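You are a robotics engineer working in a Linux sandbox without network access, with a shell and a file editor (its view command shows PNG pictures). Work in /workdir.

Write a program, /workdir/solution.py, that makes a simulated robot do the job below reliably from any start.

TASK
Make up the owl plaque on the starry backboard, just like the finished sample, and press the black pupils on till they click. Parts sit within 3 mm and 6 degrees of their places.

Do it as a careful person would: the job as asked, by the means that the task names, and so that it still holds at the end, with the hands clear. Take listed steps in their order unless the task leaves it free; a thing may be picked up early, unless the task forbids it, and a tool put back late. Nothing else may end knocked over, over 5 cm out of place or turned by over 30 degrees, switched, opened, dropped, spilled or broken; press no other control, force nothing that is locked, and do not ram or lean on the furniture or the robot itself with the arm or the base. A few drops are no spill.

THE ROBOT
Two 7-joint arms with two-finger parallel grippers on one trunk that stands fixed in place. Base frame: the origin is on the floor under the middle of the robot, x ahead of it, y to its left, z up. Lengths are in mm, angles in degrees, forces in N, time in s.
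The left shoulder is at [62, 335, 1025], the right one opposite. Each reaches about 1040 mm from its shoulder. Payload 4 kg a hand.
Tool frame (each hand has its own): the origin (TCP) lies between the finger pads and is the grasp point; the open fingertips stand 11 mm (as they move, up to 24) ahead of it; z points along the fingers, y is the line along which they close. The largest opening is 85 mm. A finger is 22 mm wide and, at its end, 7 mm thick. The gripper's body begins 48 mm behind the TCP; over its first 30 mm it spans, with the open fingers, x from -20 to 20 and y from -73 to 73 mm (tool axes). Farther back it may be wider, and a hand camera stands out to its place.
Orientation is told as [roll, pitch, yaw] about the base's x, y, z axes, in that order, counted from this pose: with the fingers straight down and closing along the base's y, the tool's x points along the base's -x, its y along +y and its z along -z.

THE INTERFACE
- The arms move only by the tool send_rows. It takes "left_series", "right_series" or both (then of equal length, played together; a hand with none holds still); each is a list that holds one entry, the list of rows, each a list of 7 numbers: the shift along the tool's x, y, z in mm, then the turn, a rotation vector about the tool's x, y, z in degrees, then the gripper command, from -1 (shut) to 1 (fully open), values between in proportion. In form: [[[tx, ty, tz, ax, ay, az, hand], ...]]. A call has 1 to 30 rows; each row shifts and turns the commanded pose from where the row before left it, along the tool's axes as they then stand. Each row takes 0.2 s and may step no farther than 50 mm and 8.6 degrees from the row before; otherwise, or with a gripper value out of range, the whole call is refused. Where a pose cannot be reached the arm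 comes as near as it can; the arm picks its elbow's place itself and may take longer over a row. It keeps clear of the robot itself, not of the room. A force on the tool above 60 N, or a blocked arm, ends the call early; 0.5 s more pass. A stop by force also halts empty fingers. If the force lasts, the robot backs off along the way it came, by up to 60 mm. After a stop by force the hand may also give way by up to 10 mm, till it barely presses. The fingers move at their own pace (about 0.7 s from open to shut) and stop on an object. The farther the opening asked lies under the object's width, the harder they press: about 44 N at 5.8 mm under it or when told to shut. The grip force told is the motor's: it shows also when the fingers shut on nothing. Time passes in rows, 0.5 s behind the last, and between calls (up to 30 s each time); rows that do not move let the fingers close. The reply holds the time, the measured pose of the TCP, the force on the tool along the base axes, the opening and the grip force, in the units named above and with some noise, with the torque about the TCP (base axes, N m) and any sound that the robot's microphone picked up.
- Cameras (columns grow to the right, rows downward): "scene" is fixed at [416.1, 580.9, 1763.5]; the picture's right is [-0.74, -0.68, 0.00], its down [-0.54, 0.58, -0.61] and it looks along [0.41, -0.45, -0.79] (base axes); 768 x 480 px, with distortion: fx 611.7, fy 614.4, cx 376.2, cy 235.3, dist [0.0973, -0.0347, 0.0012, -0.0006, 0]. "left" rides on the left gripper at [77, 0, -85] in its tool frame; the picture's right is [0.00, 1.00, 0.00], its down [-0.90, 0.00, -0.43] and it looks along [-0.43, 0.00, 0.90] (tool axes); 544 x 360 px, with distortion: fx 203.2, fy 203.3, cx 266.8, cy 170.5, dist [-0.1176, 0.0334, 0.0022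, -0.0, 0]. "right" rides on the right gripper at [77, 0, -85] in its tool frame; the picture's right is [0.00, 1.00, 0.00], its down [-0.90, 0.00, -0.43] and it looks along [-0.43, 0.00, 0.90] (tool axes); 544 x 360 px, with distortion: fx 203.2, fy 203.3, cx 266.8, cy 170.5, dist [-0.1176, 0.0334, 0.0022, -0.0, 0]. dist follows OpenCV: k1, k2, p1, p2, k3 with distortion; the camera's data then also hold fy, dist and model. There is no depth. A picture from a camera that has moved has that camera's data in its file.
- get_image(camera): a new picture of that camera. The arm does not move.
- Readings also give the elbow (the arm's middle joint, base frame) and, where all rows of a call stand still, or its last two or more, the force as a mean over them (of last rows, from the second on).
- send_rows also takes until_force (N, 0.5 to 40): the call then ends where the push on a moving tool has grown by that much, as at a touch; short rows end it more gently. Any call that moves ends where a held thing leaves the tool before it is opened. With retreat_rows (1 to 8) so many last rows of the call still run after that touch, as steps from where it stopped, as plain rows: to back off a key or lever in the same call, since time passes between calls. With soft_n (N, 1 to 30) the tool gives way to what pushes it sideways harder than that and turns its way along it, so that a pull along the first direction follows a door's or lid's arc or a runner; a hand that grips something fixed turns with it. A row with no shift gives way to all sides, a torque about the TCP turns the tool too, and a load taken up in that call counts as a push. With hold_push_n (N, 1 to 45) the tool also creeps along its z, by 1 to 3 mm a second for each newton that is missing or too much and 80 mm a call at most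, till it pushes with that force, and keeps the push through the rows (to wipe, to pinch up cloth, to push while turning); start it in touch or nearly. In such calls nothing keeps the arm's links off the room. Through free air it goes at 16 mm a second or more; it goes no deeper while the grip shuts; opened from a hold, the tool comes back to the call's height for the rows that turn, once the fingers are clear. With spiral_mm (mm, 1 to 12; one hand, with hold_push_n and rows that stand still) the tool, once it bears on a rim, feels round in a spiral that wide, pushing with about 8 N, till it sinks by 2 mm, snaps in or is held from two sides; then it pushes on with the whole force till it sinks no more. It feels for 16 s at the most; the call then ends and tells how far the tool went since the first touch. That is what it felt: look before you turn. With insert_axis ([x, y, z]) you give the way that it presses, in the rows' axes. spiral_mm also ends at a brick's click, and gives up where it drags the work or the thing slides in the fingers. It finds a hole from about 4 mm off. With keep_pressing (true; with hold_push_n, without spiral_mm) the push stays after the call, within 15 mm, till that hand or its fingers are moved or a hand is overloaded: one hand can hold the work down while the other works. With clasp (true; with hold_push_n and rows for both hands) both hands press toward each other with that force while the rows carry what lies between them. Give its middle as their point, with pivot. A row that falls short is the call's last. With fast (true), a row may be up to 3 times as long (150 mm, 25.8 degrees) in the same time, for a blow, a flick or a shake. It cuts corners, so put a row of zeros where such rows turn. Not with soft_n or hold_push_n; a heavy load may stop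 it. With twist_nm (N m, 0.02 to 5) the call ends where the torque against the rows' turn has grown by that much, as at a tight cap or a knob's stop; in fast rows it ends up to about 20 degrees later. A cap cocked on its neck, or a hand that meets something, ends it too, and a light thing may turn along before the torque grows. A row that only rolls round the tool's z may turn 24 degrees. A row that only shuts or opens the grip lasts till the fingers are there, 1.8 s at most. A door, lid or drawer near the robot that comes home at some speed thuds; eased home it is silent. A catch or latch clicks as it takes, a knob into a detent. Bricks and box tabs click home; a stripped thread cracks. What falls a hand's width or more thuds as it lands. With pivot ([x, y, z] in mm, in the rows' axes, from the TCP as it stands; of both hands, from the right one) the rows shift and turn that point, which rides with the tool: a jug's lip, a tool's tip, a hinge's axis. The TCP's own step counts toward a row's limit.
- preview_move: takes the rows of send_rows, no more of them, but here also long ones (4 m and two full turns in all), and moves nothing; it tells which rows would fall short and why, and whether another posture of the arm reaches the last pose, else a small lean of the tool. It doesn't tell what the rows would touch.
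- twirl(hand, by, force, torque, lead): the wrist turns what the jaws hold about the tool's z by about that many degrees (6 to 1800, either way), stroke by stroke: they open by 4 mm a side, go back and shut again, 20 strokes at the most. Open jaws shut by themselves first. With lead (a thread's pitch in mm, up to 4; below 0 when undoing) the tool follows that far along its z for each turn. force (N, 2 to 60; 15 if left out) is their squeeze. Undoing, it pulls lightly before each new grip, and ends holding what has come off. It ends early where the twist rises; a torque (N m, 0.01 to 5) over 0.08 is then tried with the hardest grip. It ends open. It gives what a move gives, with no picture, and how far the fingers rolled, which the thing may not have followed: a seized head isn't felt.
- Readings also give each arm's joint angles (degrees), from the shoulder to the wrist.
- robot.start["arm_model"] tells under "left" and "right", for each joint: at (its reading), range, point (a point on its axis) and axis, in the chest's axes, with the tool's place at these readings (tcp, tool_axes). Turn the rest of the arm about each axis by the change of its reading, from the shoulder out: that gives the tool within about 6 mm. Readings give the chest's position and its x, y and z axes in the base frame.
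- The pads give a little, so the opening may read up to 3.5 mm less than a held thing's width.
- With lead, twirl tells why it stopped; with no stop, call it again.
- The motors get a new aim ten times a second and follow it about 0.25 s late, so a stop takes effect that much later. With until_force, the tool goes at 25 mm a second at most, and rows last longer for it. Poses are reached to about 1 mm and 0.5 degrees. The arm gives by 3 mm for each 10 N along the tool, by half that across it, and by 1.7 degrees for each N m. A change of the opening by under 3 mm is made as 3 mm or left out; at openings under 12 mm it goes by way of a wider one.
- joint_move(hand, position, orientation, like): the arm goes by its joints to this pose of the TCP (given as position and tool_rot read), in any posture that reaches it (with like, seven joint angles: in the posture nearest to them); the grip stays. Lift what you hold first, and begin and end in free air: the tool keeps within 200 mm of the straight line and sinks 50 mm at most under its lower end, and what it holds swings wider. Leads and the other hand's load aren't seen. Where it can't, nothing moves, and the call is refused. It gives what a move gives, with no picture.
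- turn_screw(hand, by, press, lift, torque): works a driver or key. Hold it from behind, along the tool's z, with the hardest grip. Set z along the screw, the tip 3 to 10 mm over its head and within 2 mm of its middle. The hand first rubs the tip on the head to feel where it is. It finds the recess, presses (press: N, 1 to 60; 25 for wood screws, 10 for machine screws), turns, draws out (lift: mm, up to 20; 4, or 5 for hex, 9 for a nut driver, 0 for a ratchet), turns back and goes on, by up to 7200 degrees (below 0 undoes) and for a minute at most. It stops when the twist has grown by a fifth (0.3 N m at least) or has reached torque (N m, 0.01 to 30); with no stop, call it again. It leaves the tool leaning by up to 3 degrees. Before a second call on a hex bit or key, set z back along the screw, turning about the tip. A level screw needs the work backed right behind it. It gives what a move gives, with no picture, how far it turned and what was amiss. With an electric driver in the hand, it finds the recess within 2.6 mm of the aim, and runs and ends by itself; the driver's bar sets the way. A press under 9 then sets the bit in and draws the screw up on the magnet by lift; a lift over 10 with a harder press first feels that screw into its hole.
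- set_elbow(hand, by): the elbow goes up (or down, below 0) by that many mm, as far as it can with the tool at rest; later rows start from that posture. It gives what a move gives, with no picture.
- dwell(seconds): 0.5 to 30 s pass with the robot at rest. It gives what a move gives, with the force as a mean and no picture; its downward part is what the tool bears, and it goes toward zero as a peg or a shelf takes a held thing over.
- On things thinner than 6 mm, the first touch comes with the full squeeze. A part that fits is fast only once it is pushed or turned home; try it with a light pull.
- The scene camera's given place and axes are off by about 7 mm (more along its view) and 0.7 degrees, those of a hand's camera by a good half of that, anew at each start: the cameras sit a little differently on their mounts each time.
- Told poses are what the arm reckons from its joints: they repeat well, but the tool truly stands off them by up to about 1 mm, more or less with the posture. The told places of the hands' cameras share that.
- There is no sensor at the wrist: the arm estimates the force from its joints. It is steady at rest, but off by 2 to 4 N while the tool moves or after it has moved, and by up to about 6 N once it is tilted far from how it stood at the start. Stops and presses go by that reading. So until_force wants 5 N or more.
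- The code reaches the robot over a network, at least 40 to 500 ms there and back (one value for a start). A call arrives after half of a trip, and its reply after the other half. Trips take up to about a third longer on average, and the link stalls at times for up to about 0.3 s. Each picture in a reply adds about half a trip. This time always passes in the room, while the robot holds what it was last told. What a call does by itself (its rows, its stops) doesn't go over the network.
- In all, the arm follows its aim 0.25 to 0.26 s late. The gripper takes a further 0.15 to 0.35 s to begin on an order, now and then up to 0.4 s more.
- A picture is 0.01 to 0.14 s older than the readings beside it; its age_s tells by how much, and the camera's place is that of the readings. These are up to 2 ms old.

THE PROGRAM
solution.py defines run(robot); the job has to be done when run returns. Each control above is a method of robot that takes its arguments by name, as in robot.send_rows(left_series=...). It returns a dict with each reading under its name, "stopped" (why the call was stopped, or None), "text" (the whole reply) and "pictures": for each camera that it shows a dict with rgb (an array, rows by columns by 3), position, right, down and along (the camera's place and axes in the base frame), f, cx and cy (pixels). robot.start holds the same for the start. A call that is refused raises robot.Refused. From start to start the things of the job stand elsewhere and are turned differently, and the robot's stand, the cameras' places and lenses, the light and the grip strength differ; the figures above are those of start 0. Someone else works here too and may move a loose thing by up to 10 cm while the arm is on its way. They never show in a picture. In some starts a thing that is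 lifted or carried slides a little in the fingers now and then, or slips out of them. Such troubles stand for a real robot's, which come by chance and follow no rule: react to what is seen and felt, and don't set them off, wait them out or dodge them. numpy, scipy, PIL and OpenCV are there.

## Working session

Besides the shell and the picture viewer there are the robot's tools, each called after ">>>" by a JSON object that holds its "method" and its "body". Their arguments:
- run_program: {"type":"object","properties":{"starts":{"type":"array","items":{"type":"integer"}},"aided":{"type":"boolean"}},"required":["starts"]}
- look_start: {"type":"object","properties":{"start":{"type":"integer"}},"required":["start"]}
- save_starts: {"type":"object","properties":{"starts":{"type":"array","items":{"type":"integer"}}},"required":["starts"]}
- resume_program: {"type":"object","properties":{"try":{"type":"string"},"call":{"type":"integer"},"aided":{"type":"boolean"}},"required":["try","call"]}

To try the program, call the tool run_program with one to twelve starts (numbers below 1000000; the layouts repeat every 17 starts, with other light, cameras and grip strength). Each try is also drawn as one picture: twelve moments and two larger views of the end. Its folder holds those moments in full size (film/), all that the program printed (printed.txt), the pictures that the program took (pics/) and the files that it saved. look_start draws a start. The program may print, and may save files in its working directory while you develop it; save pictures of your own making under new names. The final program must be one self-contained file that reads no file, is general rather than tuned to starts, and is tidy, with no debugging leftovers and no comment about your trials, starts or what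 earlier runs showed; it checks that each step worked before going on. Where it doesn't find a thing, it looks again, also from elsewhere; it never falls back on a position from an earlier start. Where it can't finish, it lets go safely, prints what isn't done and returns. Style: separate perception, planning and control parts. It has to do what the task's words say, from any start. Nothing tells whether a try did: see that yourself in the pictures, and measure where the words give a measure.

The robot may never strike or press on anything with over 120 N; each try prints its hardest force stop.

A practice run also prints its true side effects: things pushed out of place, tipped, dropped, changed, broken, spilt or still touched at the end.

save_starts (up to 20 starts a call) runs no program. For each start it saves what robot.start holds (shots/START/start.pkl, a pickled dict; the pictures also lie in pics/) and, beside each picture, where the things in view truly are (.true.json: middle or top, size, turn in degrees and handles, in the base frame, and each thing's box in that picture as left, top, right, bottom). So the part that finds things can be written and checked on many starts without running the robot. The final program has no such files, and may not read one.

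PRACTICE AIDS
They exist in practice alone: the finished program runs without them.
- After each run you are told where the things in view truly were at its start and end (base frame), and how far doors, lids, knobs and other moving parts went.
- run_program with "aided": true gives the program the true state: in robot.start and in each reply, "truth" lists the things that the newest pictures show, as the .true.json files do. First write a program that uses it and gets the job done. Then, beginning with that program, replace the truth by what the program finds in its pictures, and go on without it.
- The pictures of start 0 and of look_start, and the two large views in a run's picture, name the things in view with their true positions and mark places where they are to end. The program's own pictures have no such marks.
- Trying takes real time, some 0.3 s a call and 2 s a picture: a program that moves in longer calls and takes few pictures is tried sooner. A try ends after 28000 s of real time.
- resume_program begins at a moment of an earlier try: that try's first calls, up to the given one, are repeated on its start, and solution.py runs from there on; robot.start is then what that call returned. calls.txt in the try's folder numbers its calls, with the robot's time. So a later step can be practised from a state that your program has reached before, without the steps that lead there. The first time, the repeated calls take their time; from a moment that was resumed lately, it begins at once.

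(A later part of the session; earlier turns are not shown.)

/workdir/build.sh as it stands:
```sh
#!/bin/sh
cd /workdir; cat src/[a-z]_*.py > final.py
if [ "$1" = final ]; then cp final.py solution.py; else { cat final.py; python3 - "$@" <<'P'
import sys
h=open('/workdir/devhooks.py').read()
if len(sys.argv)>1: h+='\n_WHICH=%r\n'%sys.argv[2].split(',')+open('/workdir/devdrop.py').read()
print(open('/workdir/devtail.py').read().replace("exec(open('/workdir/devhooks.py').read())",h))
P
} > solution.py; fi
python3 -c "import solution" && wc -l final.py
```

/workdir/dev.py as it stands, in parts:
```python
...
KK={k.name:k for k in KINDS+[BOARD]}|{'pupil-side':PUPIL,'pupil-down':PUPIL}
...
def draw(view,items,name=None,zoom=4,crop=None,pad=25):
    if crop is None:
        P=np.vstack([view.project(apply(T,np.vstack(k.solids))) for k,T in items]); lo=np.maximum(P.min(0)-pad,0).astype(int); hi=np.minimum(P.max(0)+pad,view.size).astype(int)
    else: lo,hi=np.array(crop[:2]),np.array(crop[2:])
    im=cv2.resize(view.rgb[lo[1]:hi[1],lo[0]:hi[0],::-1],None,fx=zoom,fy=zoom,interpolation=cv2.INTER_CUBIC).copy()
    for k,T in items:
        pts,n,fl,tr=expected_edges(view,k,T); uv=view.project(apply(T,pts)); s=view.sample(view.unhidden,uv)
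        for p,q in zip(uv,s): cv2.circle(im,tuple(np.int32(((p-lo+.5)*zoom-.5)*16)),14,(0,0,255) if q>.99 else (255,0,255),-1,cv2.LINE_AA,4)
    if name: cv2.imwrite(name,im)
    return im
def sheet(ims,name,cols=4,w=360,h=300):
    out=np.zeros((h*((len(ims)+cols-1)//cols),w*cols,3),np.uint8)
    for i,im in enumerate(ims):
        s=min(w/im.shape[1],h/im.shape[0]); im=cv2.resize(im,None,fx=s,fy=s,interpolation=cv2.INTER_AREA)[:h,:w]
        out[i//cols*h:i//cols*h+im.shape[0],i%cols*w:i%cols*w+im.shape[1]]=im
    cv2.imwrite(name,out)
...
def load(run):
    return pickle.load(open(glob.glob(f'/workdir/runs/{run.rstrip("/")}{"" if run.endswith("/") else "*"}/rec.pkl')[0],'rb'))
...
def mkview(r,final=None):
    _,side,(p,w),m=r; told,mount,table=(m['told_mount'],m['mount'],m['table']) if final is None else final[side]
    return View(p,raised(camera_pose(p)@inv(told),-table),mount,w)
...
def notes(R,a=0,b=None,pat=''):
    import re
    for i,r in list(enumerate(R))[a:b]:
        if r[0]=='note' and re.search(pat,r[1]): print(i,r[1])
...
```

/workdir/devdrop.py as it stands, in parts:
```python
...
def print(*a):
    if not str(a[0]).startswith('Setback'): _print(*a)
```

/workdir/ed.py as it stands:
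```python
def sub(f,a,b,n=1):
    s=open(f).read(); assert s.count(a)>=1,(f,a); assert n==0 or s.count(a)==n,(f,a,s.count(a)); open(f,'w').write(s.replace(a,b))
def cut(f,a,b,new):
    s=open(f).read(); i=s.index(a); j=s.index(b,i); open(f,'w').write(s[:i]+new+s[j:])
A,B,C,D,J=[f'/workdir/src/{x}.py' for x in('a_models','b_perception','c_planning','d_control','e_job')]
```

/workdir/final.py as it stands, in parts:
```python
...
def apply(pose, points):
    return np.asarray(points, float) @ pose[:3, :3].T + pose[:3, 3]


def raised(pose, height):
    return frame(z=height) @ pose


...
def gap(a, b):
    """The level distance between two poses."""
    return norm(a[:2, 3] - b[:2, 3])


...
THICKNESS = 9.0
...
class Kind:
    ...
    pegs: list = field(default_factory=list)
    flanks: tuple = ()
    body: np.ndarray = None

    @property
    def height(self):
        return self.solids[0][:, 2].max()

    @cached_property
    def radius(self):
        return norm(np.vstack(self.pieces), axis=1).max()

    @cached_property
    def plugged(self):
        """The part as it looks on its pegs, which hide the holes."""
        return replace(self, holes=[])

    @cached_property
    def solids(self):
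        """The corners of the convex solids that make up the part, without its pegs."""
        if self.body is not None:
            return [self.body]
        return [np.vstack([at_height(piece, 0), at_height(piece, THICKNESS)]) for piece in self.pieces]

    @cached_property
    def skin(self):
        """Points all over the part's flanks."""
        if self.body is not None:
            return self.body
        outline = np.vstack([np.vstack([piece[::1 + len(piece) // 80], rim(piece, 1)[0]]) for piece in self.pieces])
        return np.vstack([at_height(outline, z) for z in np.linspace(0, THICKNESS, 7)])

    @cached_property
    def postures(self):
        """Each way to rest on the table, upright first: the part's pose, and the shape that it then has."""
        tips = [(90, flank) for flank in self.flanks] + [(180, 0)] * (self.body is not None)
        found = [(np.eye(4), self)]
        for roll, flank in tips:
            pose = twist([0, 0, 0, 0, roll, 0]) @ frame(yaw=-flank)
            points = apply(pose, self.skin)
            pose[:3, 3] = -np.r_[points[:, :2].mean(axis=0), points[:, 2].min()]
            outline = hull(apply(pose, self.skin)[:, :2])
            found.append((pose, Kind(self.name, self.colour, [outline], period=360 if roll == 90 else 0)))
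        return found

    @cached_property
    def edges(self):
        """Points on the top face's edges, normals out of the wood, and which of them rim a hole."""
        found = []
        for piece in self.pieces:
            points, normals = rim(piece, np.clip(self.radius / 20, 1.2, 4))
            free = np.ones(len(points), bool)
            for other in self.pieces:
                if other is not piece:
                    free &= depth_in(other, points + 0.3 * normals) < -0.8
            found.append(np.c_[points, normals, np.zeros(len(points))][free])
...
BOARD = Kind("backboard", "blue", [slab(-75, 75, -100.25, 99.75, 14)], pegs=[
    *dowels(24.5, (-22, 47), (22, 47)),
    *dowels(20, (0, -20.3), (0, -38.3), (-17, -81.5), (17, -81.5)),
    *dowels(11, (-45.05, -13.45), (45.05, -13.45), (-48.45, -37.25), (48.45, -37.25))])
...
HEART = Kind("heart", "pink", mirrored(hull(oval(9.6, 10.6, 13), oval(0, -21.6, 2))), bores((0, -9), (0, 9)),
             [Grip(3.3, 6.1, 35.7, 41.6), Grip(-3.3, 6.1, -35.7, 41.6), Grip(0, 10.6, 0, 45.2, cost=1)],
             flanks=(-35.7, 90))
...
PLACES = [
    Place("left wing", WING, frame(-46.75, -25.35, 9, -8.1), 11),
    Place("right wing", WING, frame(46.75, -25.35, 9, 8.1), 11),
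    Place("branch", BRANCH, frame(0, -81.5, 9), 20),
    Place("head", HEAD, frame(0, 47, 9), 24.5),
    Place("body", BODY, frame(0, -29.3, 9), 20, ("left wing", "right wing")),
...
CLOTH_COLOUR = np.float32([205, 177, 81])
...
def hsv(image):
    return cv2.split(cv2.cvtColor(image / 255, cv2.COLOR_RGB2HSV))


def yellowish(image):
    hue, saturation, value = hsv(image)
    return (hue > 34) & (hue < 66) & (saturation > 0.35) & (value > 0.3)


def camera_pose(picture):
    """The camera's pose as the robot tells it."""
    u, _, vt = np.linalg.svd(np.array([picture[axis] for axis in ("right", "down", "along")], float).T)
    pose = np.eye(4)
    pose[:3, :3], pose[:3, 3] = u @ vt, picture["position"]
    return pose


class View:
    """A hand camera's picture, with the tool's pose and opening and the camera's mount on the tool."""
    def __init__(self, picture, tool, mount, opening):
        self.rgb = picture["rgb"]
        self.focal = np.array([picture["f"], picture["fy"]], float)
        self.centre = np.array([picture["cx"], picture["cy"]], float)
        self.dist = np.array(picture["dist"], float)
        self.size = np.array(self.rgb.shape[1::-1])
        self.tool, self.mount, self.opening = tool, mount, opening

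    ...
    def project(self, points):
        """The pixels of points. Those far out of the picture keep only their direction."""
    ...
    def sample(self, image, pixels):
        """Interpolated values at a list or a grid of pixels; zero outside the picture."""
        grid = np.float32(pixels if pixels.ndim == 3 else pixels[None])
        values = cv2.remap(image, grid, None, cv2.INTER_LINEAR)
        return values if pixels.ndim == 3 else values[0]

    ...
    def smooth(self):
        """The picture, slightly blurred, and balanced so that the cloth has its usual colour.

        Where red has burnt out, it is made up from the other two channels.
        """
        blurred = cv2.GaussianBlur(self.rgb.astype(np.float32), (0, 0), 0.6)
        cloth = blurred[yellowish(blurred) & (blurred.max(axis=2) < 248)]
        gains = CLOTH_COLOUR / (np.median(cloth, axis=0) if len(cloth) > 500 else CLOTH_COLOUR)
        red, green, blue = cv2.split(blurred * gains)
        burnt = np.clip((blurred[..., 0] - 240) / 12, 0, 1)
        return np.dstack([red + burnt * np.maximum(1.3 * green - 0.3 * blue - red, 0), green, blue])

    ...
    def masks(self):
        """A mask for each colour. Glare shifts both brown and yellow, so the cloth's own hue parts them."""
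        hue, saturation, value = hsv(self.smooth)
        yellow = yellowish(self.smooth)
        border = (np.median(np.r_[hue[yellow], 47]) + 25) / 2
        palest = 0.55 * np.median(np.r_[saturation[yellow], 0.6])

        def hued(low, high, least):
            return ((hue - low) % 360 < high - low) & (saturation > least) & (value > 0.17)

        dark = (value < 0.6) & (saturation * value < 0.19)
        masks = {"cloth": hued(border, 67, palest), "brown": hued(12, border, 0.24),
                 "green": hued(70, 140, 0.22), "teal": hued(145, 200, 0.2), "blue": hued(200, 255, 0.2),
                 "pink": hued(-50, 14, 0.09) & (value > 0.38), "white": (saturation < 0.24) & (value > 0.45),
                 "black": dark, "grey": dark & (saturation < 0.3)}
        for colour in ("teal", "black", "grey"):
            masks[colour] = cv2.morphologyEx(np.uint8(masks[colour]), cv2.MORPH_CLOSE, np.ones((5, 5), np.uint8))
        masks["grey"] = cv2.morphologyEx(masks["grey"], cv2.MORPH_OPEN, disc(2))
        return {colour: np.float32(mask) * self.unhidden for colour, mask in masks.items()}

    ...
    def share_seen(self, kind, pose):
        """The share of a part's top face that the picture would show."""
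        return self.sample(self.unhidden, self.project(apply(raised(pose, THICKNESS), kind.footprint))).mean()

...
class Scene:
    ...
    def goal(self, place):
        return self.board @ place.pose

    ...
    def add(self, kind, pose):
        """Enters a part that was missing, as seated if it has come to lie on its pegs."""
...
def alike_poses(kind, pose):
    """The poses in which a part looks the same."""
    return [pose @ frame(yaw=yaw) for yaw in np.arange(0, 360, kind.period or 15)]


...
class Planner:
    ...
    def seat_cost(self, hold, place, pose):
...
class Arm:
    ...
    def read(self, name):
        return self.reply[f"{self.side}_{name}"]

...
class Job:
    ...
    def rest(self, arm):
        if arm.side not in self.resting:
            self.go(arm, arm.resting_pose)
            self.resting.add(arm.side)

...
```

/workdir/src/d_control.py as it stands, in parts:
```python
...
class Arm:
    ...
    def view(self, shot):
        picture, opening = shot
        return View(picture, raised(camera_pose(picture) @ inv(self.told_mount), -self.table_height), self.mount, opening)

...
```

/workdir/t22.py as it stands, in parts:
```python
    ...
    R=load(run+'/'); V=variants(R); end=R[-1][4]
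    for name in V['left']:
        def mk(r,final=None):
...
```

View /workdir/v/a.png

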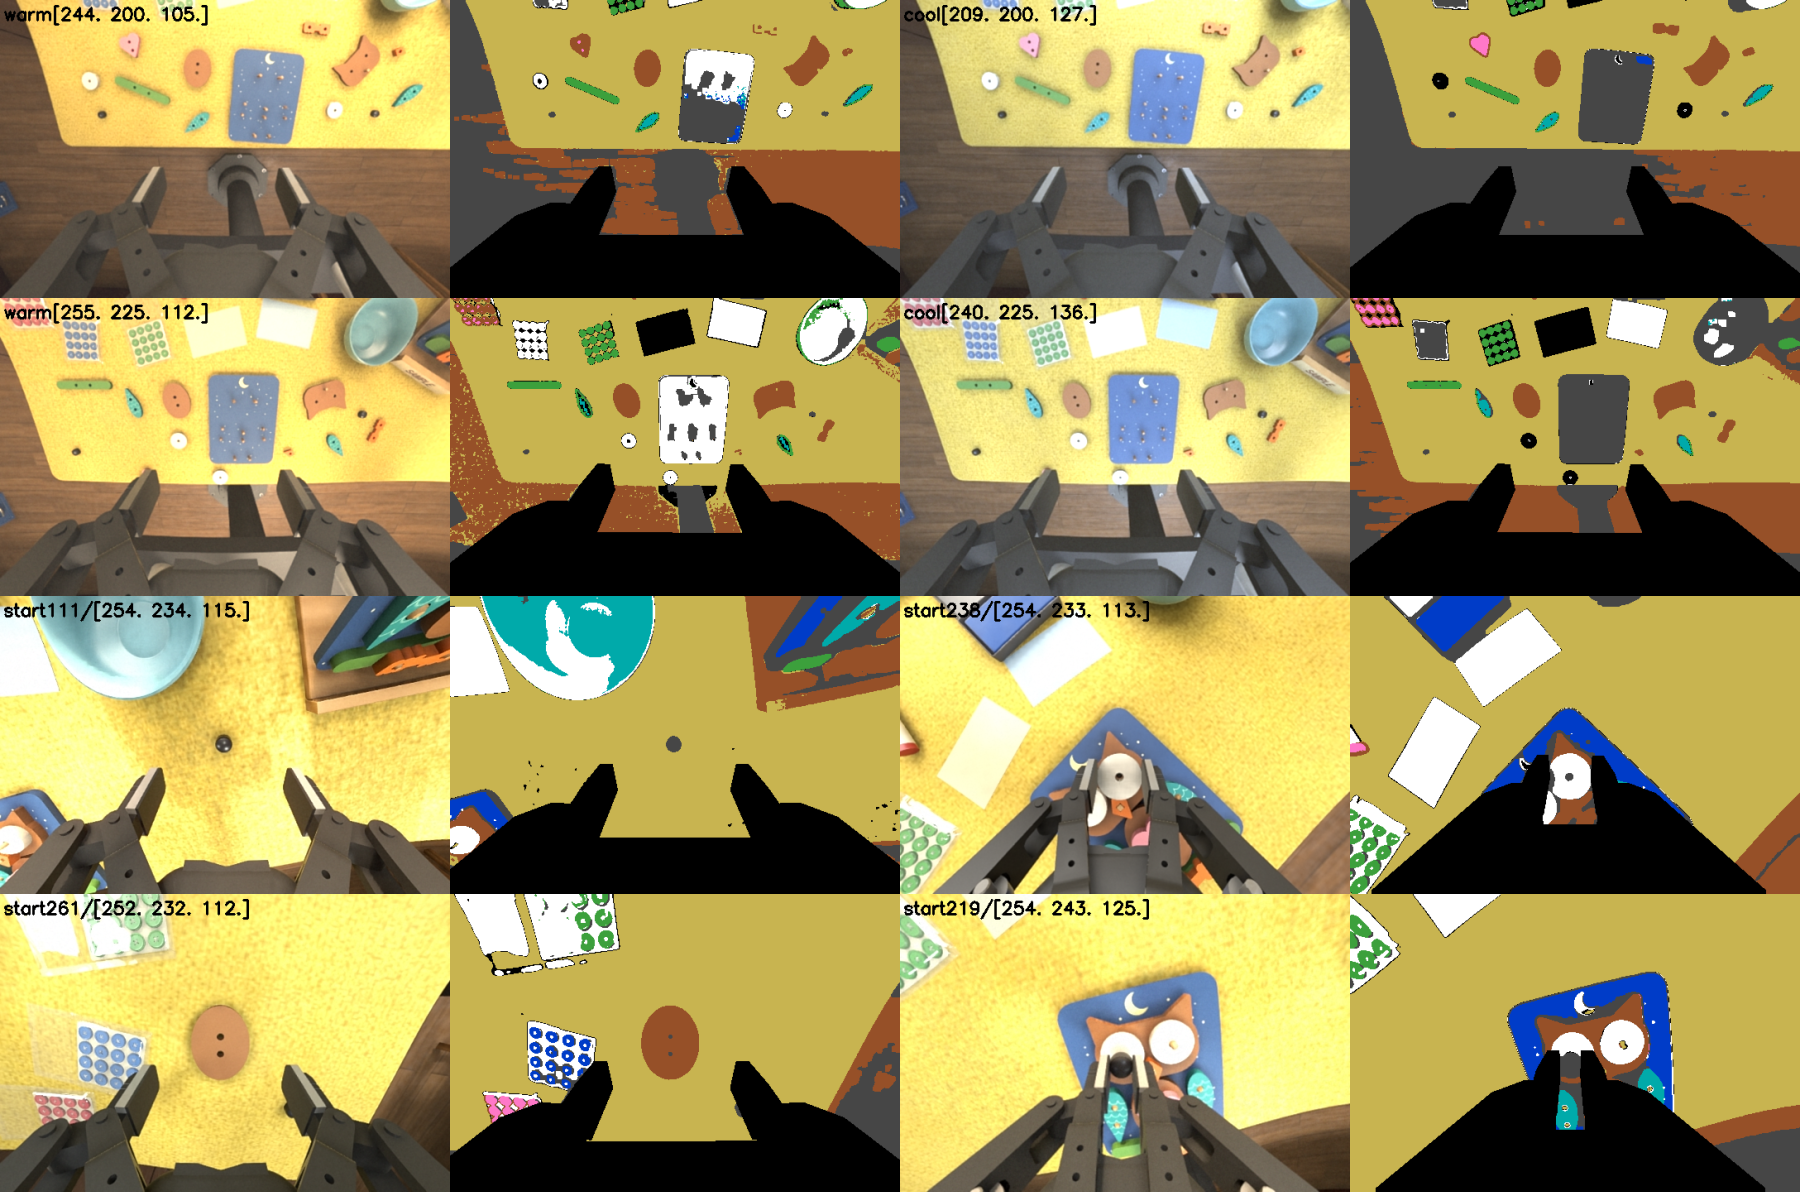

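```bash
cd /workdir && cat > t26.py <<'E'
from dev import *
rows=[]
for d in sorted(glob.glob('runs/02[05]_*')+glob.glob('runs/019_*')):
    R=load(d[5:]+'/'); end=R[-1][4]
    sh=[r for r in R if r[0]=='shot']; first=[r for r in sh if 'approach' in r[3]['by']]
    if not first: continue
    first=first[0][3]['scene']
    for n,r in enumerate(sh):
        sc=first if n<20 else r[3]['scene']
        if n>=20 and not ({'approach','verify'}&set(r[3]['by'])): continue
        v=mkview(r,end); b=cv2.GaussianBlur(v.rgb.astype(np.float32),(0,0),.6); cl=b[yellowish(b)&(b.max(2)<248)]
        if len(cl)<500: print('few',d,n); continue
        c=np.median(cl,0); P={p.name:p for p in PLACES}
        things=[(KK[k],T) for k,T in sc['loose']]+([(BOARD,sc['board'])] if len(sc['seated'])<2 else [])+[(P[k].kind,sc['board']@T) for k,T in sc['seated'] if k in('heart','left wing','right wing')]
        for k,T in things:
            if T[2,2]<.99 or v.share_seen(k,T)<.95 or gap(T,v.camera)>330: continue
            px=v.project(apply(raised(T,9),k.footprint*.85)); rows.append((d[5:],r[1],n,k.name,c,np.median(v.sample(b,px),0)))
pickle.dump(rows,open('v/col2.pkl','wb'))
E
python3 t26.py; cat > t27.py <<'E'
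from dev import *
rows=pickle.load(open('v/col2.pkl','rb'))
C=np.array([r[4] for r in rows]); X=np.array([r[5] for r in rows]); N=np.array([r[3] for r in rows])
g=CLOTH_COLOUR/C; print('gain b/r',np.percentile(g[:,2]/g[:,0],[0,1,50,99,100]).round(2),'g/r',np.percentile(g[:,1]/g[:,0],[0,1,50,99,100]).round(2),'r',np.percentile(g[:,0],[0,1,50,99,100]).round(2))
ok=~((hsv(np.float32(X*g)[None])[0][0]>38)&(hsv(np.float32(X*g)[None])[0][0]<60)&(hsv(np.float32(X*g)[None])[1][0]>.45))
for eb in (1,.7,.4,0):
    rel=g/g[:,:1]; G=g[:,:1]*np.c_[rel[:,0],rel[:,1],rel[:,1]*(rel[:,2]/rel[:,1])**eb]
    Y=X*G; Y[:,0]+=np.clip((X[:,0]-240)/12,0,1)*np.maximum(1.3*Y[:,1]-.3*Y[:,2]-Y[:,0],0)
    h,s,v=[a[0] for a in hsv(np.float32(Y)[None])]; print('exponent',eb)
    for k in ('backboard','eye disc','heart','wing','branch','body','beak','pupil'):
        m=(N==k)&ok; hh=(h[m]+60)%360-60; q=[.3,2,50,98,99.7]
        print('  %-10s'%k,m.sum(),'h',np.percentile(hh,q).round().tolist(),'s',np.percentile(s[m],q).round(2).tolist(),'v',np.percentile(v[m],q).round(2).tolist())
E
python3 t27.py | sed 's/\(\.[0-9][0-9]\)[0-9]*/\1/g'
```

```text
gain b/r [0.78 0.82 1.   1.25 1.27] g/r [0.9  0.91 1.01 1.13 1.14] r [0.85 0.85 0.99 1.46 1.77]
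exponent 1
  backboard  225 h [208.0, 214.0, 218.0, 220.0, 221.0] s [0.31, 0.39, 0.45, 0.5, 0.53] v [0.46, 0.48, 0.55, 0.65, 0.66]
  eye disc   632 h [13.0, 25.0, 45.0, 226.0, 226.0] s [0.0, 0.01, 0.09, 0.15, 0.19] v [0.81, 0.84, 0.93, 1.06, 1.11]
  heart      529 h [-12.0, -9.0, -4.0, 4.0, 13.0] s [0.12, 0.2, 0.33, 0.36, 0.37] v [0.73, 0.78, 0.88, 0.98, 1.02]
  wing       1160 h [156.0, 165.0, 174.0, 179.0, 183.0] s [0.35, 0.41, 0.48, 0.54, 0.56] v [0.49, 0.53, 0.61, 0.75, 0.82]
  branch     170 h [81.0, 88.0, 96.0, 99.0, 100.0] s [0.42, 0.43, 0.46, 0.51, 0.53] v [0.5, 0.51, 0.58, 0.69, 0.74]
  body       261 h [23.0, 24.0, 25.0, 27.0, 27.0] s [0.4, 0.49, 0.56, 0.61, 0.62] v [0.56, 0.57, 0.65, 0.75, 0.78]
  beak       322 h [22.0, 22.0, 25.0, 31.0, 32.0] s [0.55, 0.57, 0.72, 0.77, 0.8] v [0.68, 0.71, 0.84, 0.93, 0.99]
  pupil      673 h [-34.0, 15.0, 39.0, 53.0, 67.0] s [0.02, 0.03, 0.18, 0.35, 0.37] v [0.17, 0.18, 0.25, 0.38, 0.45]
exponent 0.7
  backboard  225 h [207.0, 214.0, 218.0, 220.0, 220.0] s [0.3, 0.4, 0.45, 0.5, 0.51] v [0.46, 0.48, 0.55, 0.64, 0.67]
  eye disc   632 h [11.0, 22.0, 45.0, 92.0, 226.0] s [0.0, 0.01, 0.09, 0.13, 0.16] v [0.81, 0.84, 0.93, 1.06, 1.11]
  heart      529 h [-13.0, -9.0, -4.0, 2.0, 13.0] s [0.13, 0.2, 0.33, 0.36, 0.37] v [0.73, 0.78, 0.88, 0.98, 1.02]
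  wing       1160 h [158.0, 167.0, 174.0, 178.0, 180.0] s [0.35, 0.41, 0.48, 0.54, 0.56] v [0.49, 0.53, 0.61, 0.75, 0.82]
  branch     170 h [81.0, 88.0, 95.0, 99.0, 100.0] s [0.42, 0.43, 0.46, 0.51, 0.52] v [0.5, 0.51, 0.58, 0.69, 0.74]
  body       261 h [23.0, 24.0, 25.0, 26.0, 27.0] s [0.4, 0.49, 0.56, 0.61, 0.62] v [0.56, 0.57, 0.65, 0.75, 0.78]
  beak       322 h [21.0, 22.0, 25.0, 31.0, 32.0] s [0.55, 0.57, 0.71, 0.77, 0.8] v [0.68, 0.71, 0.84, 0.93, 0.99]
  pupil      673 h [-23.0, 15.0, 39.0, 53.0, 249.0] s [0.01, 0.04, 0.18, 0.35, 0.39] v [0.17, 0.18, 0.25, 0.38, 0.45]
exponent 0.4
  backboard  225 h [206.0, 214.0, 218.0, 220.0, 220.0] s [0.3, 0.39, 0.45, 0.5, 0.51] v [0.45, 0.48, 0.55, 0.64, 0.68]
  eye disc   632 h [7.0, 14.0, 45.0, 64.0, 226.0] s [0.0, 0.01, 0.08, 0.14, 0.15] v [0.81, 0.84, 0.93, 1.06, 1.11]
  heart      529 h [-18.0, -12.0, -5.0, 3.0, 12.0] s [0.13, 0.2, 0.33, 0.36, 0.37] v [0.73, 0.78, 0.88, 0.98, 1.02]
  wing       1160 h [160.0, 166.0, 175.0, 180.0, 182.0] s [0.35, 0.41, 0.48, 0.54, 0.56] v [0.49, 0.53, 0.61, 0.75, 0.82]
  branch     170 h [81.0, 88.0, 96.0, 100.0, 101.0] s [0.41, 0.42, 0.46, 0.52, 0.52] v [0.5, 0.51, 0.58, 0.69, 0.74]
  body       261 h [23.0, 23.0, 25.0, 27.0, 27.0] s [0.4, 0.49, 0.56, 0.61, 0.63] v [0.56, 0.57, 0.65, 0.75, 0.78]
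  beak       322 h [21.0, 22.0, 25.0, 31.0, 33.0] s [0.56, 0.57, 0.71, 0.78, 0.8] v [0.68, 0.71, 0.84, 0.93, 0.99]
  pupil      673 h [-22.0, 8.0, 39.0, 54.0, 272.0] s [0.02, 0.04, 0.18, 0.35, 0.39] v [0.17, 0.18, 0.25, 0.38, 0.45]
exponent 0
  backboard  225 h [204.0, 214.0, 218.0, 221.0, 222.0] s [0.31, 0.38, 0.46, 0.51, 0.52] v [0.44, 0.47, 0.56, 0.67, 0.69]
  eye disc   632 h [-19.0, 0.0, 45.0, 53.0, 59.0] s [0.0, 0.0, 0.08, 0.17, 0.18] v [0.81, 0.84, 0.93, 1.06, 1.12]
  heart      529 h [-28.0, -20.0, -5.0, 6.0, 13.0] s [0.14, 0.2, 0.33, 0.37, 0.37] v [0.73, 0.78, 0.88, 0.98, 1.02]
  wing       1160 h [160.0, 164.0, 175.0, 185.0, 186.0] s [0.35, 0.41, 0.48, 0.54, 0.56] v [0.49, 0.53, 0.62, 0.75, 0.82]
  branch     170 h [81.0, 88.0, 95.0, 101.0, 102.0] s [0.39, 0.4, 0.46, 0.52, 0.53] v [0.5, 0.51, 0.58, 0.69, 0.74]
  body       261 h [21.0, 22.0, 25.0, 27.0, 28.0] s [0.4, 0.48, 0.56, 0.62, 0.63] v [0.56, 0.57, 0.65, 0.75, 0.78]
  beak       322 h [21.0, 22.0, 25.0, 31.0, 33.0] s [0.55, 0.57, 0.71, 0.78, 0.8] v [0.68, 0.71, 0.84, 0.93, 0.99]
  pupil      673 h [-53.0, -7.0, 39.0, 54.0, 269.0] s [0.02, 0.03, 0.18, 0.36, 0.41] v [0.17, 0.18, 0.25, 0.38, 0.45]
```

```bash
cd /workdir && python3 - <<'E'
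from ed import *
sub(B,'''        Where red has burnt out, it is made up from the other two channels.
''','''        Glare pales the cloth, so blue is only half corrected. Red that has burnt out is made up from the rest.
''')
sub(B,'''        red, green, blue = cv2.split(blurred * gains)
''','''        gains[2] = np.sqrt(gains[1] * gains[2])
        red, green, blue = cv2.split(blurred * gains)
''')
E
cat > t28.py <<'E'
from dev import *
COL={'cloth':(80,180,200),'brown':(40,80,150),'green':(60,160,60),'teal':(170,170,0),'blue':(200,60,0),'white':(255,255,255),'pink':(200,120,255),'black':(70,70,70)}
ims=[]
def show(v,t,T):
    m=np.zeros_like(v.rgb)
    for c,x in COL.items(): m[v.masks[c]>0]=x
    u,w=np.int32(v.project(apply(T,(0,0,9)))); sl=np.s_[max(w-60,0):w+60,max(u-70,0):u+70]
    h,s,val=hsv(v.smooth); px=v.project(apply(raised(T,9),HEART.footprint*.9)); print(t,[np.percentile((v.sample(x,px)+o)%360-o,[5,50,95]).round(2).tolist() for x,o in ((h,180),(s,0),(val,0))],np.median(v.sample(np.float32(v.rgb),px),0))
    ims.extend([cv2.resize(v.rgb[...,::-1][sl],None,fx=3,fy=3),cv2.resize(m[sl],None,fx=3,fy=3)])
R=load('025_start111/'); P={p.name:p for p in PLACES}
for i,r in enumerate(R):
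    if r[0]=='shot' and (305<i<345 or i>505): show(mkview(r),str(i),r[3]['scene']['board']@P['heart'].pose)
sheet(ims,'v/a.png',cols=6,w=300,h=257)
E
python3 t28.py
```

```text
309 [[24.16, 29.28, 37.34], [0.13, 0.18, 0.34], [0.88, 0.9, 0.91]] [255.      213.08789 199.46289]
315 [[16.33, 24.06, 31.61], [0.08, 0.12, 0.33], [0.87, 0.92, 0.92]] [254.97314 213.91455 200.09229]
317 [[26.94, 40.4, 46.15], [0.1, 0.12, 0.35], [0.86, 0.89, 0.89]] [255.      222.21777 208.79297]
319 [[12.15, 14.96, 24.31], [0.12, 0.14, 0.31], [0.83, 0.87, 0.87]] [254.9541  202.14746 189.86523]
325 [[4.97, 6.49, 21.59], [0.17, 0.21, 0.37], [0.81, 0.85, 0.85]] [254.3125  206.4961  200.07324]
336 [[2.61, 5.4, 25.2], [0.11, 0.14, 0.3], [0.83, 0.85, 0.85]] [254.77734 219.79883 213.16602]
343 [[0.0, 0.0, 5.5], [0.0, 0.0, 0.11], [0.0, 0.0, 0.86]] [0. 0. 0.]
510 [[10.49, 12.48, 21.4], [0.24, 0.26, 0.44], [0.77, 0.82, 0.83]] [235.42773 193.8125  188.1836 ]
515 [[3.15, 4.75, 23.26], [0.18, 0.19, 0.36], [0.81, 0.86, 0.86]] [254.66895 207.18066 200.94629]
```

View /workdir/v/a.png

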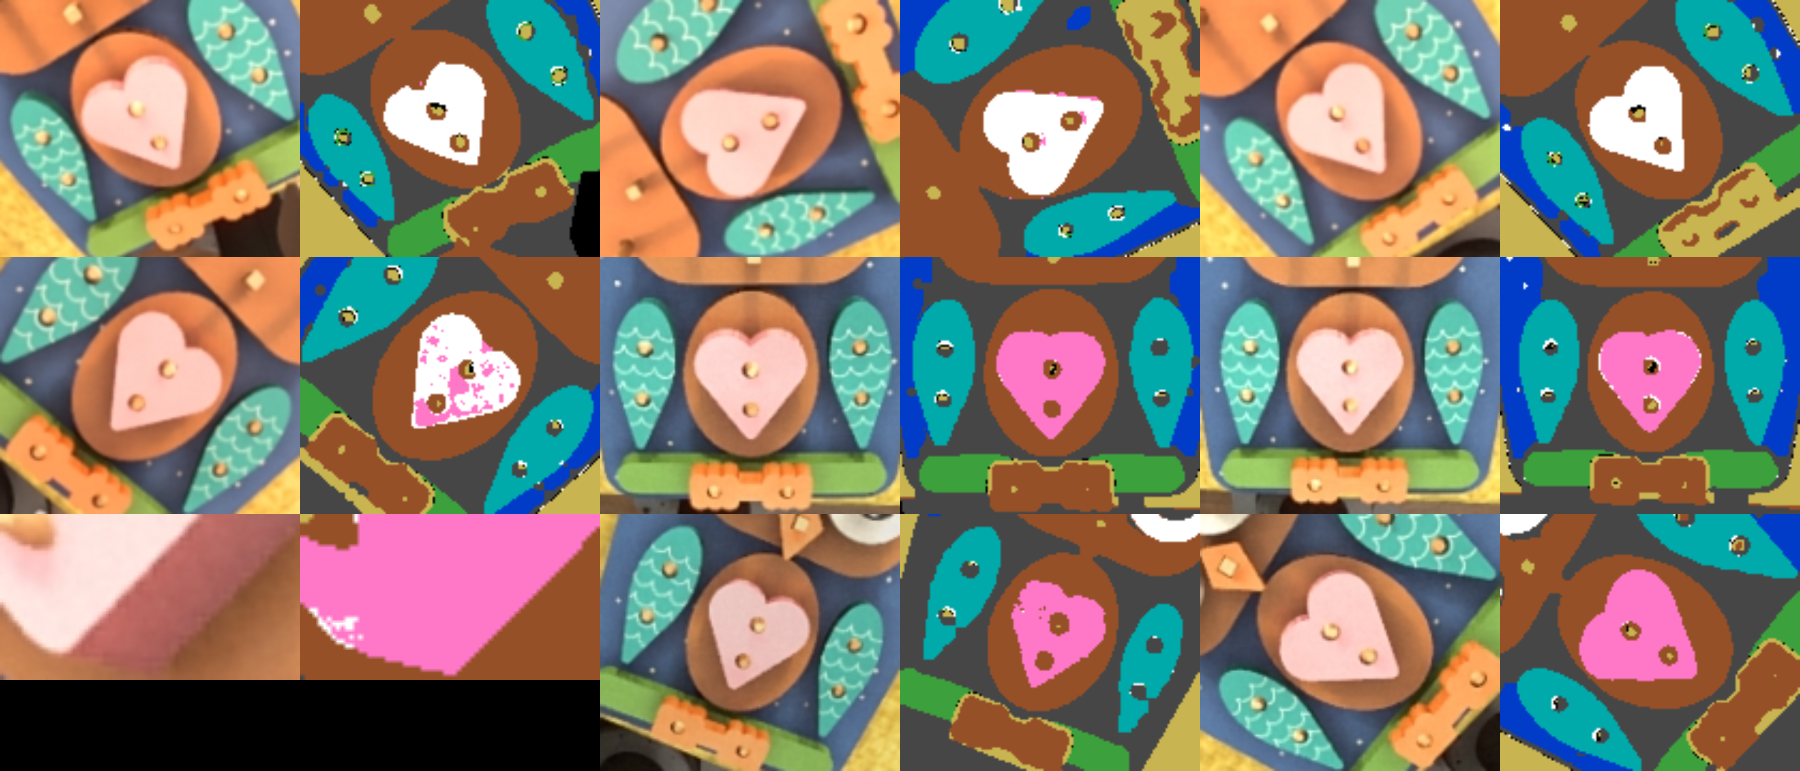

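```bash
cd /workdir && python3 - <<'E'
from ed import *
cut(B,'    @cached_property\n    def smooth','        for colour in ("teal"','''    @cached_property
    def blurred(self):
        return cv2.GaussianBlur(self.rgb.astype(np.float32), (0, 0), 0.6)

    @cached_property
    def burnt(self):
        """How surely red, the first channel to do so, has burnt out."""
        return np.clip((self.blurred[..., 0] - 240) / 12, 0, 1)

    @cached_property
    def smooth(self):
        """The blurred picture, balanced so that the cloth has its usual colour.

        Glare pales the cloth, so blue is only half corrected. Burnt-out red is made up from the rest.
        """
        cloth = self.blurred[yellowish(self.blurred) & (self.blurred.max(axis=2) < 248)]
        gains = CLOTH_COLOUR / (np.median(cloth, axis=0) if len(cloth) > 500 else CLOTH_COLOUR)
        gains[2] = np.sqrt(gains[1] * gains[2])
        red, green, blue = cv2.split(self.blurred * gains)
        return np.dstack([red + self.burnt * np.maximum(1.3 * green - 0.3 * blue - red, 0), green, blue])

    @cached_property
    def masks(self):
        """A mask for each colour; they may overlap. Glare shifts hues, so the cloth's own parts it from brown."""
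        hue, saturation, value = hsv(self.smooth)
        yellow = yellowish(self.smooth)
        border = (np.median(np.r_[hue[yellow], 47]) + 25) / 2 + 5 * self.burnt
        palest = 0.55 * np.median(np.r_[saturation[yellow], 0.6])

        def hued(low, high, least):
            return ((hue - low) % 360 < high - low) & (saturation > least) & (value > 0.17)

        dark = (value < 0.6) & (saturation * value < 0.19)
        pale = (value > 0.45) & (saturation < 0.24)
        bleached = pale & (self.burnt > 0.5) & (self.blurred[..., 1] < 238)
        masks = {"cloth": hued(border, 67, palest), "brown": hued(12, border, 0.24),
                 "green": hued(70, 140, 0.22), "teal": hued(145, 200, 0.2), "blue": hued(200, 255, 0.2),
                 "pink": hued(-50, 16, 0.09) & (value > 0.38) | bleached, "white": pale,
                 "black": dark, "grey": dark & (saturation < 0.3)}
''')
E
python3 t28.py >/dev/null; cp v/a.png v/b.png; python3 t23.py
```

```text
[(233, 'right'), (245, 'left'), (111, 'left'), (238, 'left'), (261, 'left'), (219, 'left'), (29, 'right'), (45, 'right'), (55, 'right'), (1, 'right')]
```

View /workdir/v/b.png

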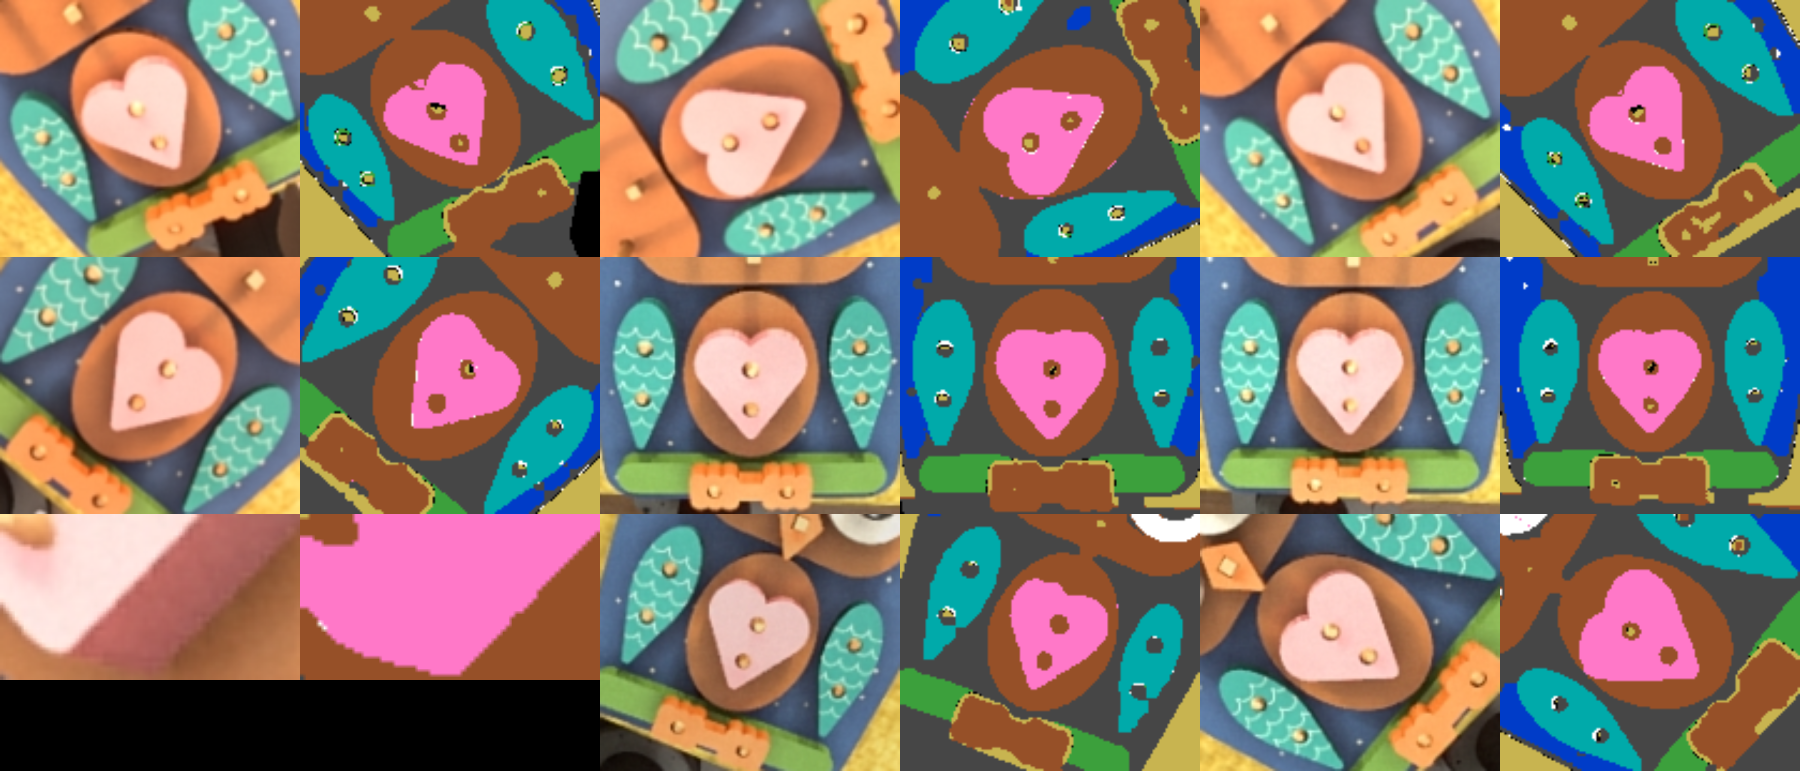

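```bash
cd /workdir && sed -e "s/for name in V\['left'\]:/for name in ['same']:/" t22.py > t22s.py && (python3 t22s.py 020_start100 020_start101 020_start103 020_start104 020_start105 020_start106 020_start107 020_start108 020_start109 020_start110 025_start111 025_start102 025_start233 025_start245 025_start238 025_start261 025_start219 025_start29 025_start45 025_start55 > v/t22.txt 2>&1 &) ; python3 - <<'E'
from dev import *
R=load('025_start29/'); notes(R,pat='^cal|ENGAGE|DRIVE|PLAN|SEATED')
E
```

```text
43 cal [0.6, 3.21, 0.84, -0.17, -0.06, -0.06] [668.3, 134.5, 0.0, -91.3] misfit 0.15 [34, 30, 37, 35] [760.0, 759.6]
59 cal [2.96, 0.57, 4.11, 0.02, 0.06, 0.02] [667.8, 133.9, 0.0, -91.5] misfit 0.12 [34, 36, 34, 37] [759.7, 759.6]
60 PLAN left wing left at [590.6, 519.5, 0.0, -38.7] w26 head/tilt [51.0, 0.0] cost 0.7 stop None
63 PLAN left wing left at [589.4, 518.8, 0.0, -39.3] w26 head/tilt [51.0, 0.0] cost 0.0 stop None
83 PLAN left wing left at [639.7, 189.4, 16.9, -102.0] w70 head/tilt [-101.0, 34.0] cost 0.9 stop RESCUE
88 PLAN left wing left at [639.6, 189.5, 16.9, -102.0] w70 head/tilt [-101.0, 34.0] cost 0.2 stop RESCUE
110 PLAN left wing left at [560.9, 536.6, 0.0, 21.8] w26 head/tilt [112.0, 0.0] cost 0.9 stop None
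113 PLAN left wing left at [561.0, 536.4, 0.0, 21.9] w26 head/tilt [112.0, 0.0] cost 0.2 stop None
142 ENGAGE left wing left False misses [[-0.6, 0.4], [0.8, -0.5], [-0.1, -0.7]] at [-0.2, -0.9, 14.6] rel 0.0
160 ENGAGE left wing left True misses [[-0.6, 0.4], [0.8, -0.5], [-0.1, -0.7], [0.7, -0.0]] at [-0.8, 1.2, 9.4] rel 0.0
162 DRIVE left wing True at [0.5, 1.1, -0.1] 
169 SEATED left wing -0.9
170 PLAN right wing left at [515.2, 79.0, 0.0, -8.1] w26 head/tilt [82.0, 0.0] cost 1.1 stop None
173 PLAN right wing left at [515.4, 78.9, 0.0, -8.4] w26 head/tilt [82.0, 0.0] cost 0.4 stop None
198 ENGAGE right wing left True misses [[0.5, -0.1]] at [-0.6, 0.8, 9.3] rel 0.0
200 DRIVE right wing True at [-0.0, -0.1, -0.2] 
207 SEATED right wing 0.4
208 PLAN branch left at [692.5, 436.0, 0.0, 175.0] w18 head/tilt [-5.0, 0.0] cost 0.8 stop None
211 PLAN branch left at [692.1, 436.5, 0.0, 174.8] w18 head/tilt [-5.0, 0.0] cost 0.1 stop None
232 ENGAGE branch left True misses [] at [0.2, 0.0, 18.6] rel 0.0
234 DRIVE branch True at [0.4, -0.9, 0.2] 
241 SEATED branch 1.1
242 PLAN head left at [686.8, -47.3, 0.0, -1.7] w57 head/tilt [-2.0, 8.0] cost 1.7 stop None
245 PLAN head left at [685.5, -47.3, 0.0, -1.7] w57 head/tilt [-2.0, 8.0] cost 1.0 stop None
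268 PLAN head left at [686.8, -48.0, 0.0, -1.8] w57 head/tilt [-2.0, 8.0] cost 1.7 stop None
271 PLAN head left at [686.8, -48.0, 0.0, -1.8] w57 head/tilt [-2.0, 8.0] cost 1.0 stop None
290 ENGAGE head left True misses [] at [0.0, 0.3, 0.5] rel 0.0
291 DRIVE head True at [0.0, 0.3, 0.5] 
298 SEATED head -0.0
299 PLAN body left at [659.3, 336.4, 0.0, 166.2] w58 head/tilt [76.0, 0.0] cost 3.0 stop None
302 PLAN body left at [658.4, 338.0, 0.0, 166.3] w58 head/tilt [76.0, 0.0] cost 2.3 stop None
323 ENGAGE body left True misses [[0.3, 0.1]] at [-1.5, -0.2, 8.3] rel 9.3
324 DRIVE body True at [-1.5, -0.2, 8.3] 
331 SEATED body 0.8
336 SEATED body 0.6
347 SEATED body 0.4
349 PLAN feet right at [552.9, -267.8, 0.0, 98.7] w57 head/tilt [9.0, 0.0] cost 1.9 stop None
353 PLAN feet right at [553.1, -268.0, 0.0, 99.2] w57 head/tilt [9.0, 0.0] cost 0.9 stop None
375 ENGAGE feet right True misses [] at [0.4, -0.0, 0.0] rel 0.0
376 DRIVE feet True at [0.4, -0.0, 0.0] 
383 SEATED feet 0.2
384 PLAN heart left at [583.5, 427.2, 0.0, -78.9] w42 head/tilt [-25.0, 0.0] cost 1.0 stop None
388 PLAN heart left at [583.3, 427.2, 0.0, -78.7] w42 head/tilt [-24.0, 0.0] cost 0.0 stop None
408 PLAN heart left at [620.5, 267.7, 0.0, -86.3] w42 head/tilt [-32.0, 0.0] cost 0.7 stop None
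411 PLAN heart left at [619.9, 268.0, 0.0, -86.0] w42 head/tilt [-32.0, 0.0] cost 0.0 stop None
435 ENGAGE heart left True misses [] at [-0.1, 0.6, 9.1] rel 0.0
437 DRIVE heart True at [-0.2, 0.1, 0.4] 
444 SEATED heart -0.4
445 PLAN beak left at [527.0, -155.7, 0.0, 29.9] w16 head/tilt [-32.0, 0.0] cost 1.8 stop None
448 PLAN beak left at [526.9, -156.4, 0.0, 28.2] w16 head/tilt [-33.0, 0.0] cost 1.1 stop None
465 ENGAGE beak left True misses [] at [0.7, 0.1, -0.2] rel 0.0
466 DRIVE beak True at [0.7, 0.1, -0.2] 
473 SEATED beak -1.2
474 PLAN left eye disc left at [541.0, -50.7, 0.0, -0.1] w38 head/tilt [-45.0, 0.0] cost 1.0 stop None
477 PLAN left eye disc left at [540.9, -49.7, 0.0, 0.3] w38 head/tilt [-45.0, 0.0] cost 0.3 stop None
498 ENGAGE left eye disc left True misses [[0.5, 0.1]] at [-0.7, -0.2, 14.1] rel 0.0
501 DRIVE left eye disc False at [-0.7, -0.2, 18.8] 
517 ENGAGE left eye disc left True misses [[0.5, 0.1], [-0.1, -0.6]] at [-1.1, 0.8, 13.5] rel 0.0
519 DRIVE left eye disc True at [-0.3, 0.4, -0.4] 
526 SEATED left eye disc -0.5
527 PLAN right eye disc left at [697.9, 507.9, 0.0, 0.2] w38 head/tilt [15.0, 8.0] cost 1.0 stop None
530 PLAN right eye disc left at [697.7, 507.8, 0.0, 0.2] w38 head/tilt [15.0, 8.0] cost 0.3 stop None
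552 ENGAGE right eye disc left True misses [] at [0.1, -0.3, -0.7] rel 0.0
553 DRIVE right eye disc True at [0.1, -0.3, -0.7] 
560 SEATED right eye disc 1.7
561 PLAN left pupil left at [560.4, 309.3, 0.0, 0.1] w18 head/tilt [0.0, 0.0] cost 1.0 stop None
564 PLAN left pupil left at [561.0, 308.8, 0.0, 14.0] w18 head/tilt [-1.0, 0.0] cost 0.3 stop None
589 ENGAGE left pupil left True misses [[0.1, -0.1], [0.1, 0.5]] at [-1.5, 0.4, 4.8] rel 0.0
592 DRIVE left pupil False at [-0.8, -0.2, 9.1] 
610 ENGAGE left pupil left True misses [[0.1, -0.1], [0.1, 0.5], [-0.6, -0.5], [1.0, -0.4]] at [-2.0, 1.0, 0.8] rel 0.0
611 DRIVE left pupil True at [-2.0, 1.0, 0.8] click
618 SEATED left pupil 0.3
619 PLAN right pupil left at [645.8, -178.8, 0.0, -3.6] w18 head/tilt [-49.0, 16.0] cost 2.2 stop None
622 PLAN right pupil left at [645.7, -178.2, 0.0, 6.1] w18 head/tilt [-54.0, 16.0] cost 1.6 stop None
652 ENGAGE right pupil left False misses [[0.7, -0.5], [-0.7, 0.6], [-0.0, -0.7]] at [-0.6, -0.4, 9.3] rel 0.0
669 ENGAGE right pupil left True misses [[0.7, -0.5], [-0.7, 0.6], [-0.0, -0.7], [1.3, 0.2]] at [-0.3, 0.9, 5.0] rel 0.0
671 DRIVE right pupil True at [-0.6, 0.9, -0.0] click
678 SEATED right pupil 0.5
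```

```bash
cd /workdir && ./build.sh final && awk 'length>120{print FILENAME": "FNR": "length": "$0}' src/*.py; python3 - <<'E'
import ast,re,collections
s=open('final.py').read(); t=ast.parse(s)
names=set()
for n in ast.walk(t):
    if isinstance(n,(ast.FunctionDef,ast.ClassDef)): names.add(n.name)
    if isinstance(n,ast.Name) and isinstance(n.ctx,ast.Store): names.add(n.id)
    if isinstance(n,ast.Attribute) and isinstance(n.ctx,ast.Store): names.add(n.attr)
    if isinstance(n,ast.alias): names.add(n.asname or n.name)
used=collections.Counter([n.id for n in ast.walk(t) if isinstance(n,ast.Name) and isinstance(n.ctx,ast.Load)]+[n.attr for n in ast.walk(t) if isinstance(n,ast.Attribute) and isinstance(n.ctx,ast.Load)])
print([n for n in names if not used[n]])
for f in ast.walk(t):
    if isinstance(f,ast.FunctionDef):
        ld={n.id for n in ast.walk(f) if isinstance(n,ast.Name) and isinstance(n.ctx,ast.Load)}
        un=[a.arg for a in f.args.args if a.arg not in ld and a.arg!='self']+[n.id for n in ast.walk(f) if isinstance(n,ast.Name) and isinstance(n.ctx,ast.Store) and n.id not in ld and n.id!='_']
        if un: print(f.name,un)
E
python3 -m pyflakes final.py 2>&1 | head; python3 -m pycodestyle --max-line-length=120 final.py 2>&1 | head
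```

```text
2133 final.py
src/b_perception.py: 208: 122:     pixels = view.project(np.stack(np.broadcast_arrays(spot[0] + line[None], spot[1] + line[:, None], z + THICKNESS), -1))
src/b_perception.py: 464: 126:         index = np.clip(np.int32((points[..., :2] - self.ORIGIN) / self.cell + 0.5), 0, np.array(self.values.shape[::-1]) - 1)
src/b_perception.py: 468: 121:         cv2.fillConvexPoly(self.values, np.int32((outline[:, :2] - self.ORIGIN) / self.cell * 16), float(value), shift=4)
src/c_planning.py: 230: 123:     cost = 25 * slant ** 2 + 3 * slant + 15 * skew / (high - low) + abs(points[:, 0].mean()) / 12 + 0.6 * max(7 - depth, 0)
src/c_planning.py: 353: 121:         options = [(self.seat_cost(hold, place, pose), pose) for pose in alike_poses(place.kind, self.scene.goal(place))]
src/d_control.py: 183: 122:         return View(picture, raised(camera_pose(picture) @ inv(self.told_mount), -self.table_height), self.mount, opening)
['_', 'size', '__init__']
python3.13: No module named pyflakes
python3.13: No module named pycodestyle
```

```bash
cd /workdir && python3 - <<'E'
from ed import *
sub(B,'''    pixels = view.project(np.stack(np.broadcast_arrays(spot[0] + line[None], spot[1] + line[:, None], z + THICKNESS), -1))
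''','''    grid = np.broadcast_arrays(spot[0] + line[None], spot[1] + line[:, None], z + THICKNESS)
    pixels = view.project(np.stack(grid, -1))
''')
sub(B,'''        index = np.clip(np.int32((points[..., :2] - self.ORIGIN) / self.cell + 0.5), 0, np.array(self.values.shape[::-1]) - 1)
''','''        index = np.int32((points[..., :2] - self.ORIGIN) / self.cell + 0.5)
        index = np.clip(index, 0, np.array(self.values.shape[::-1]) - 1)
''')
sub(B,'''        cv2.fillConvexPoly(self.values, np.int32((outline[:, :2] - self.ORIGIN) / self.cell * 16), float(value), shift=4)
''','''        corners = np.int32((outline[:, :2] - self.ORIGIN) / self.cell * 16)
        cv2.fillConvexPoly(self.values, corners, float(value), shift=4)
''')
sub(B,'''        self.size = np.array(self.rgb.shape[1::-1])
''','')
sub(C,'''    cost = 25 * slant ** 2 + 3 * slant + 15 * skew / (high - low) + abs(points[:, 0].mean()) / 12 + 0.6 * max(7 - depth, 0)
''','''    cost = (25 * slant ** 2 + 3 * slant + 15 * skew / (high - low) + abs(points[:, 0].mean()) / 12
            + 0.6 * max(7 - depth, 0))
''')
sub(C,'''        options = [(self.seat_cost(hold, place, pose), pose) for pose in alike_poses(place.kind, self.scene.goal(place))]
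        return min(options, key=by_first)
''','''        poses = alike_poses(place.kind, self.scene.goal(place))
        return min(((self.seat_cost(hold, place, pose), pose) for pose in poses), key=by_first)
''')
sub(D,'''        return View(picture, raised(camera_pose(picture) @ inv(self.told_mount), -self.table_height), self.mount, opening)
''','''        tool = raised(camera_pose(picture) @ inv(self.told_mount), -self.table_height)
        return View(picture, tool, self.mount, opening)
''')
sub('dev.py','view.size','view.rgb.shape[1::-1]')
E
./build.sh && awk 'length>120{print FILENAME": "FNR}' src/*.py; sleep 200; cat v/t22.txt | cut -c1-70; python3 mock.py 7 slip1,move2 | tail -4
```

```text
2137 final.py
  MOCK move wing
Setback: the grip on the wing is 0 mm wide.
The owl plaque is complete.
cpu 39 s, sim 332 s, 87 pictures
```

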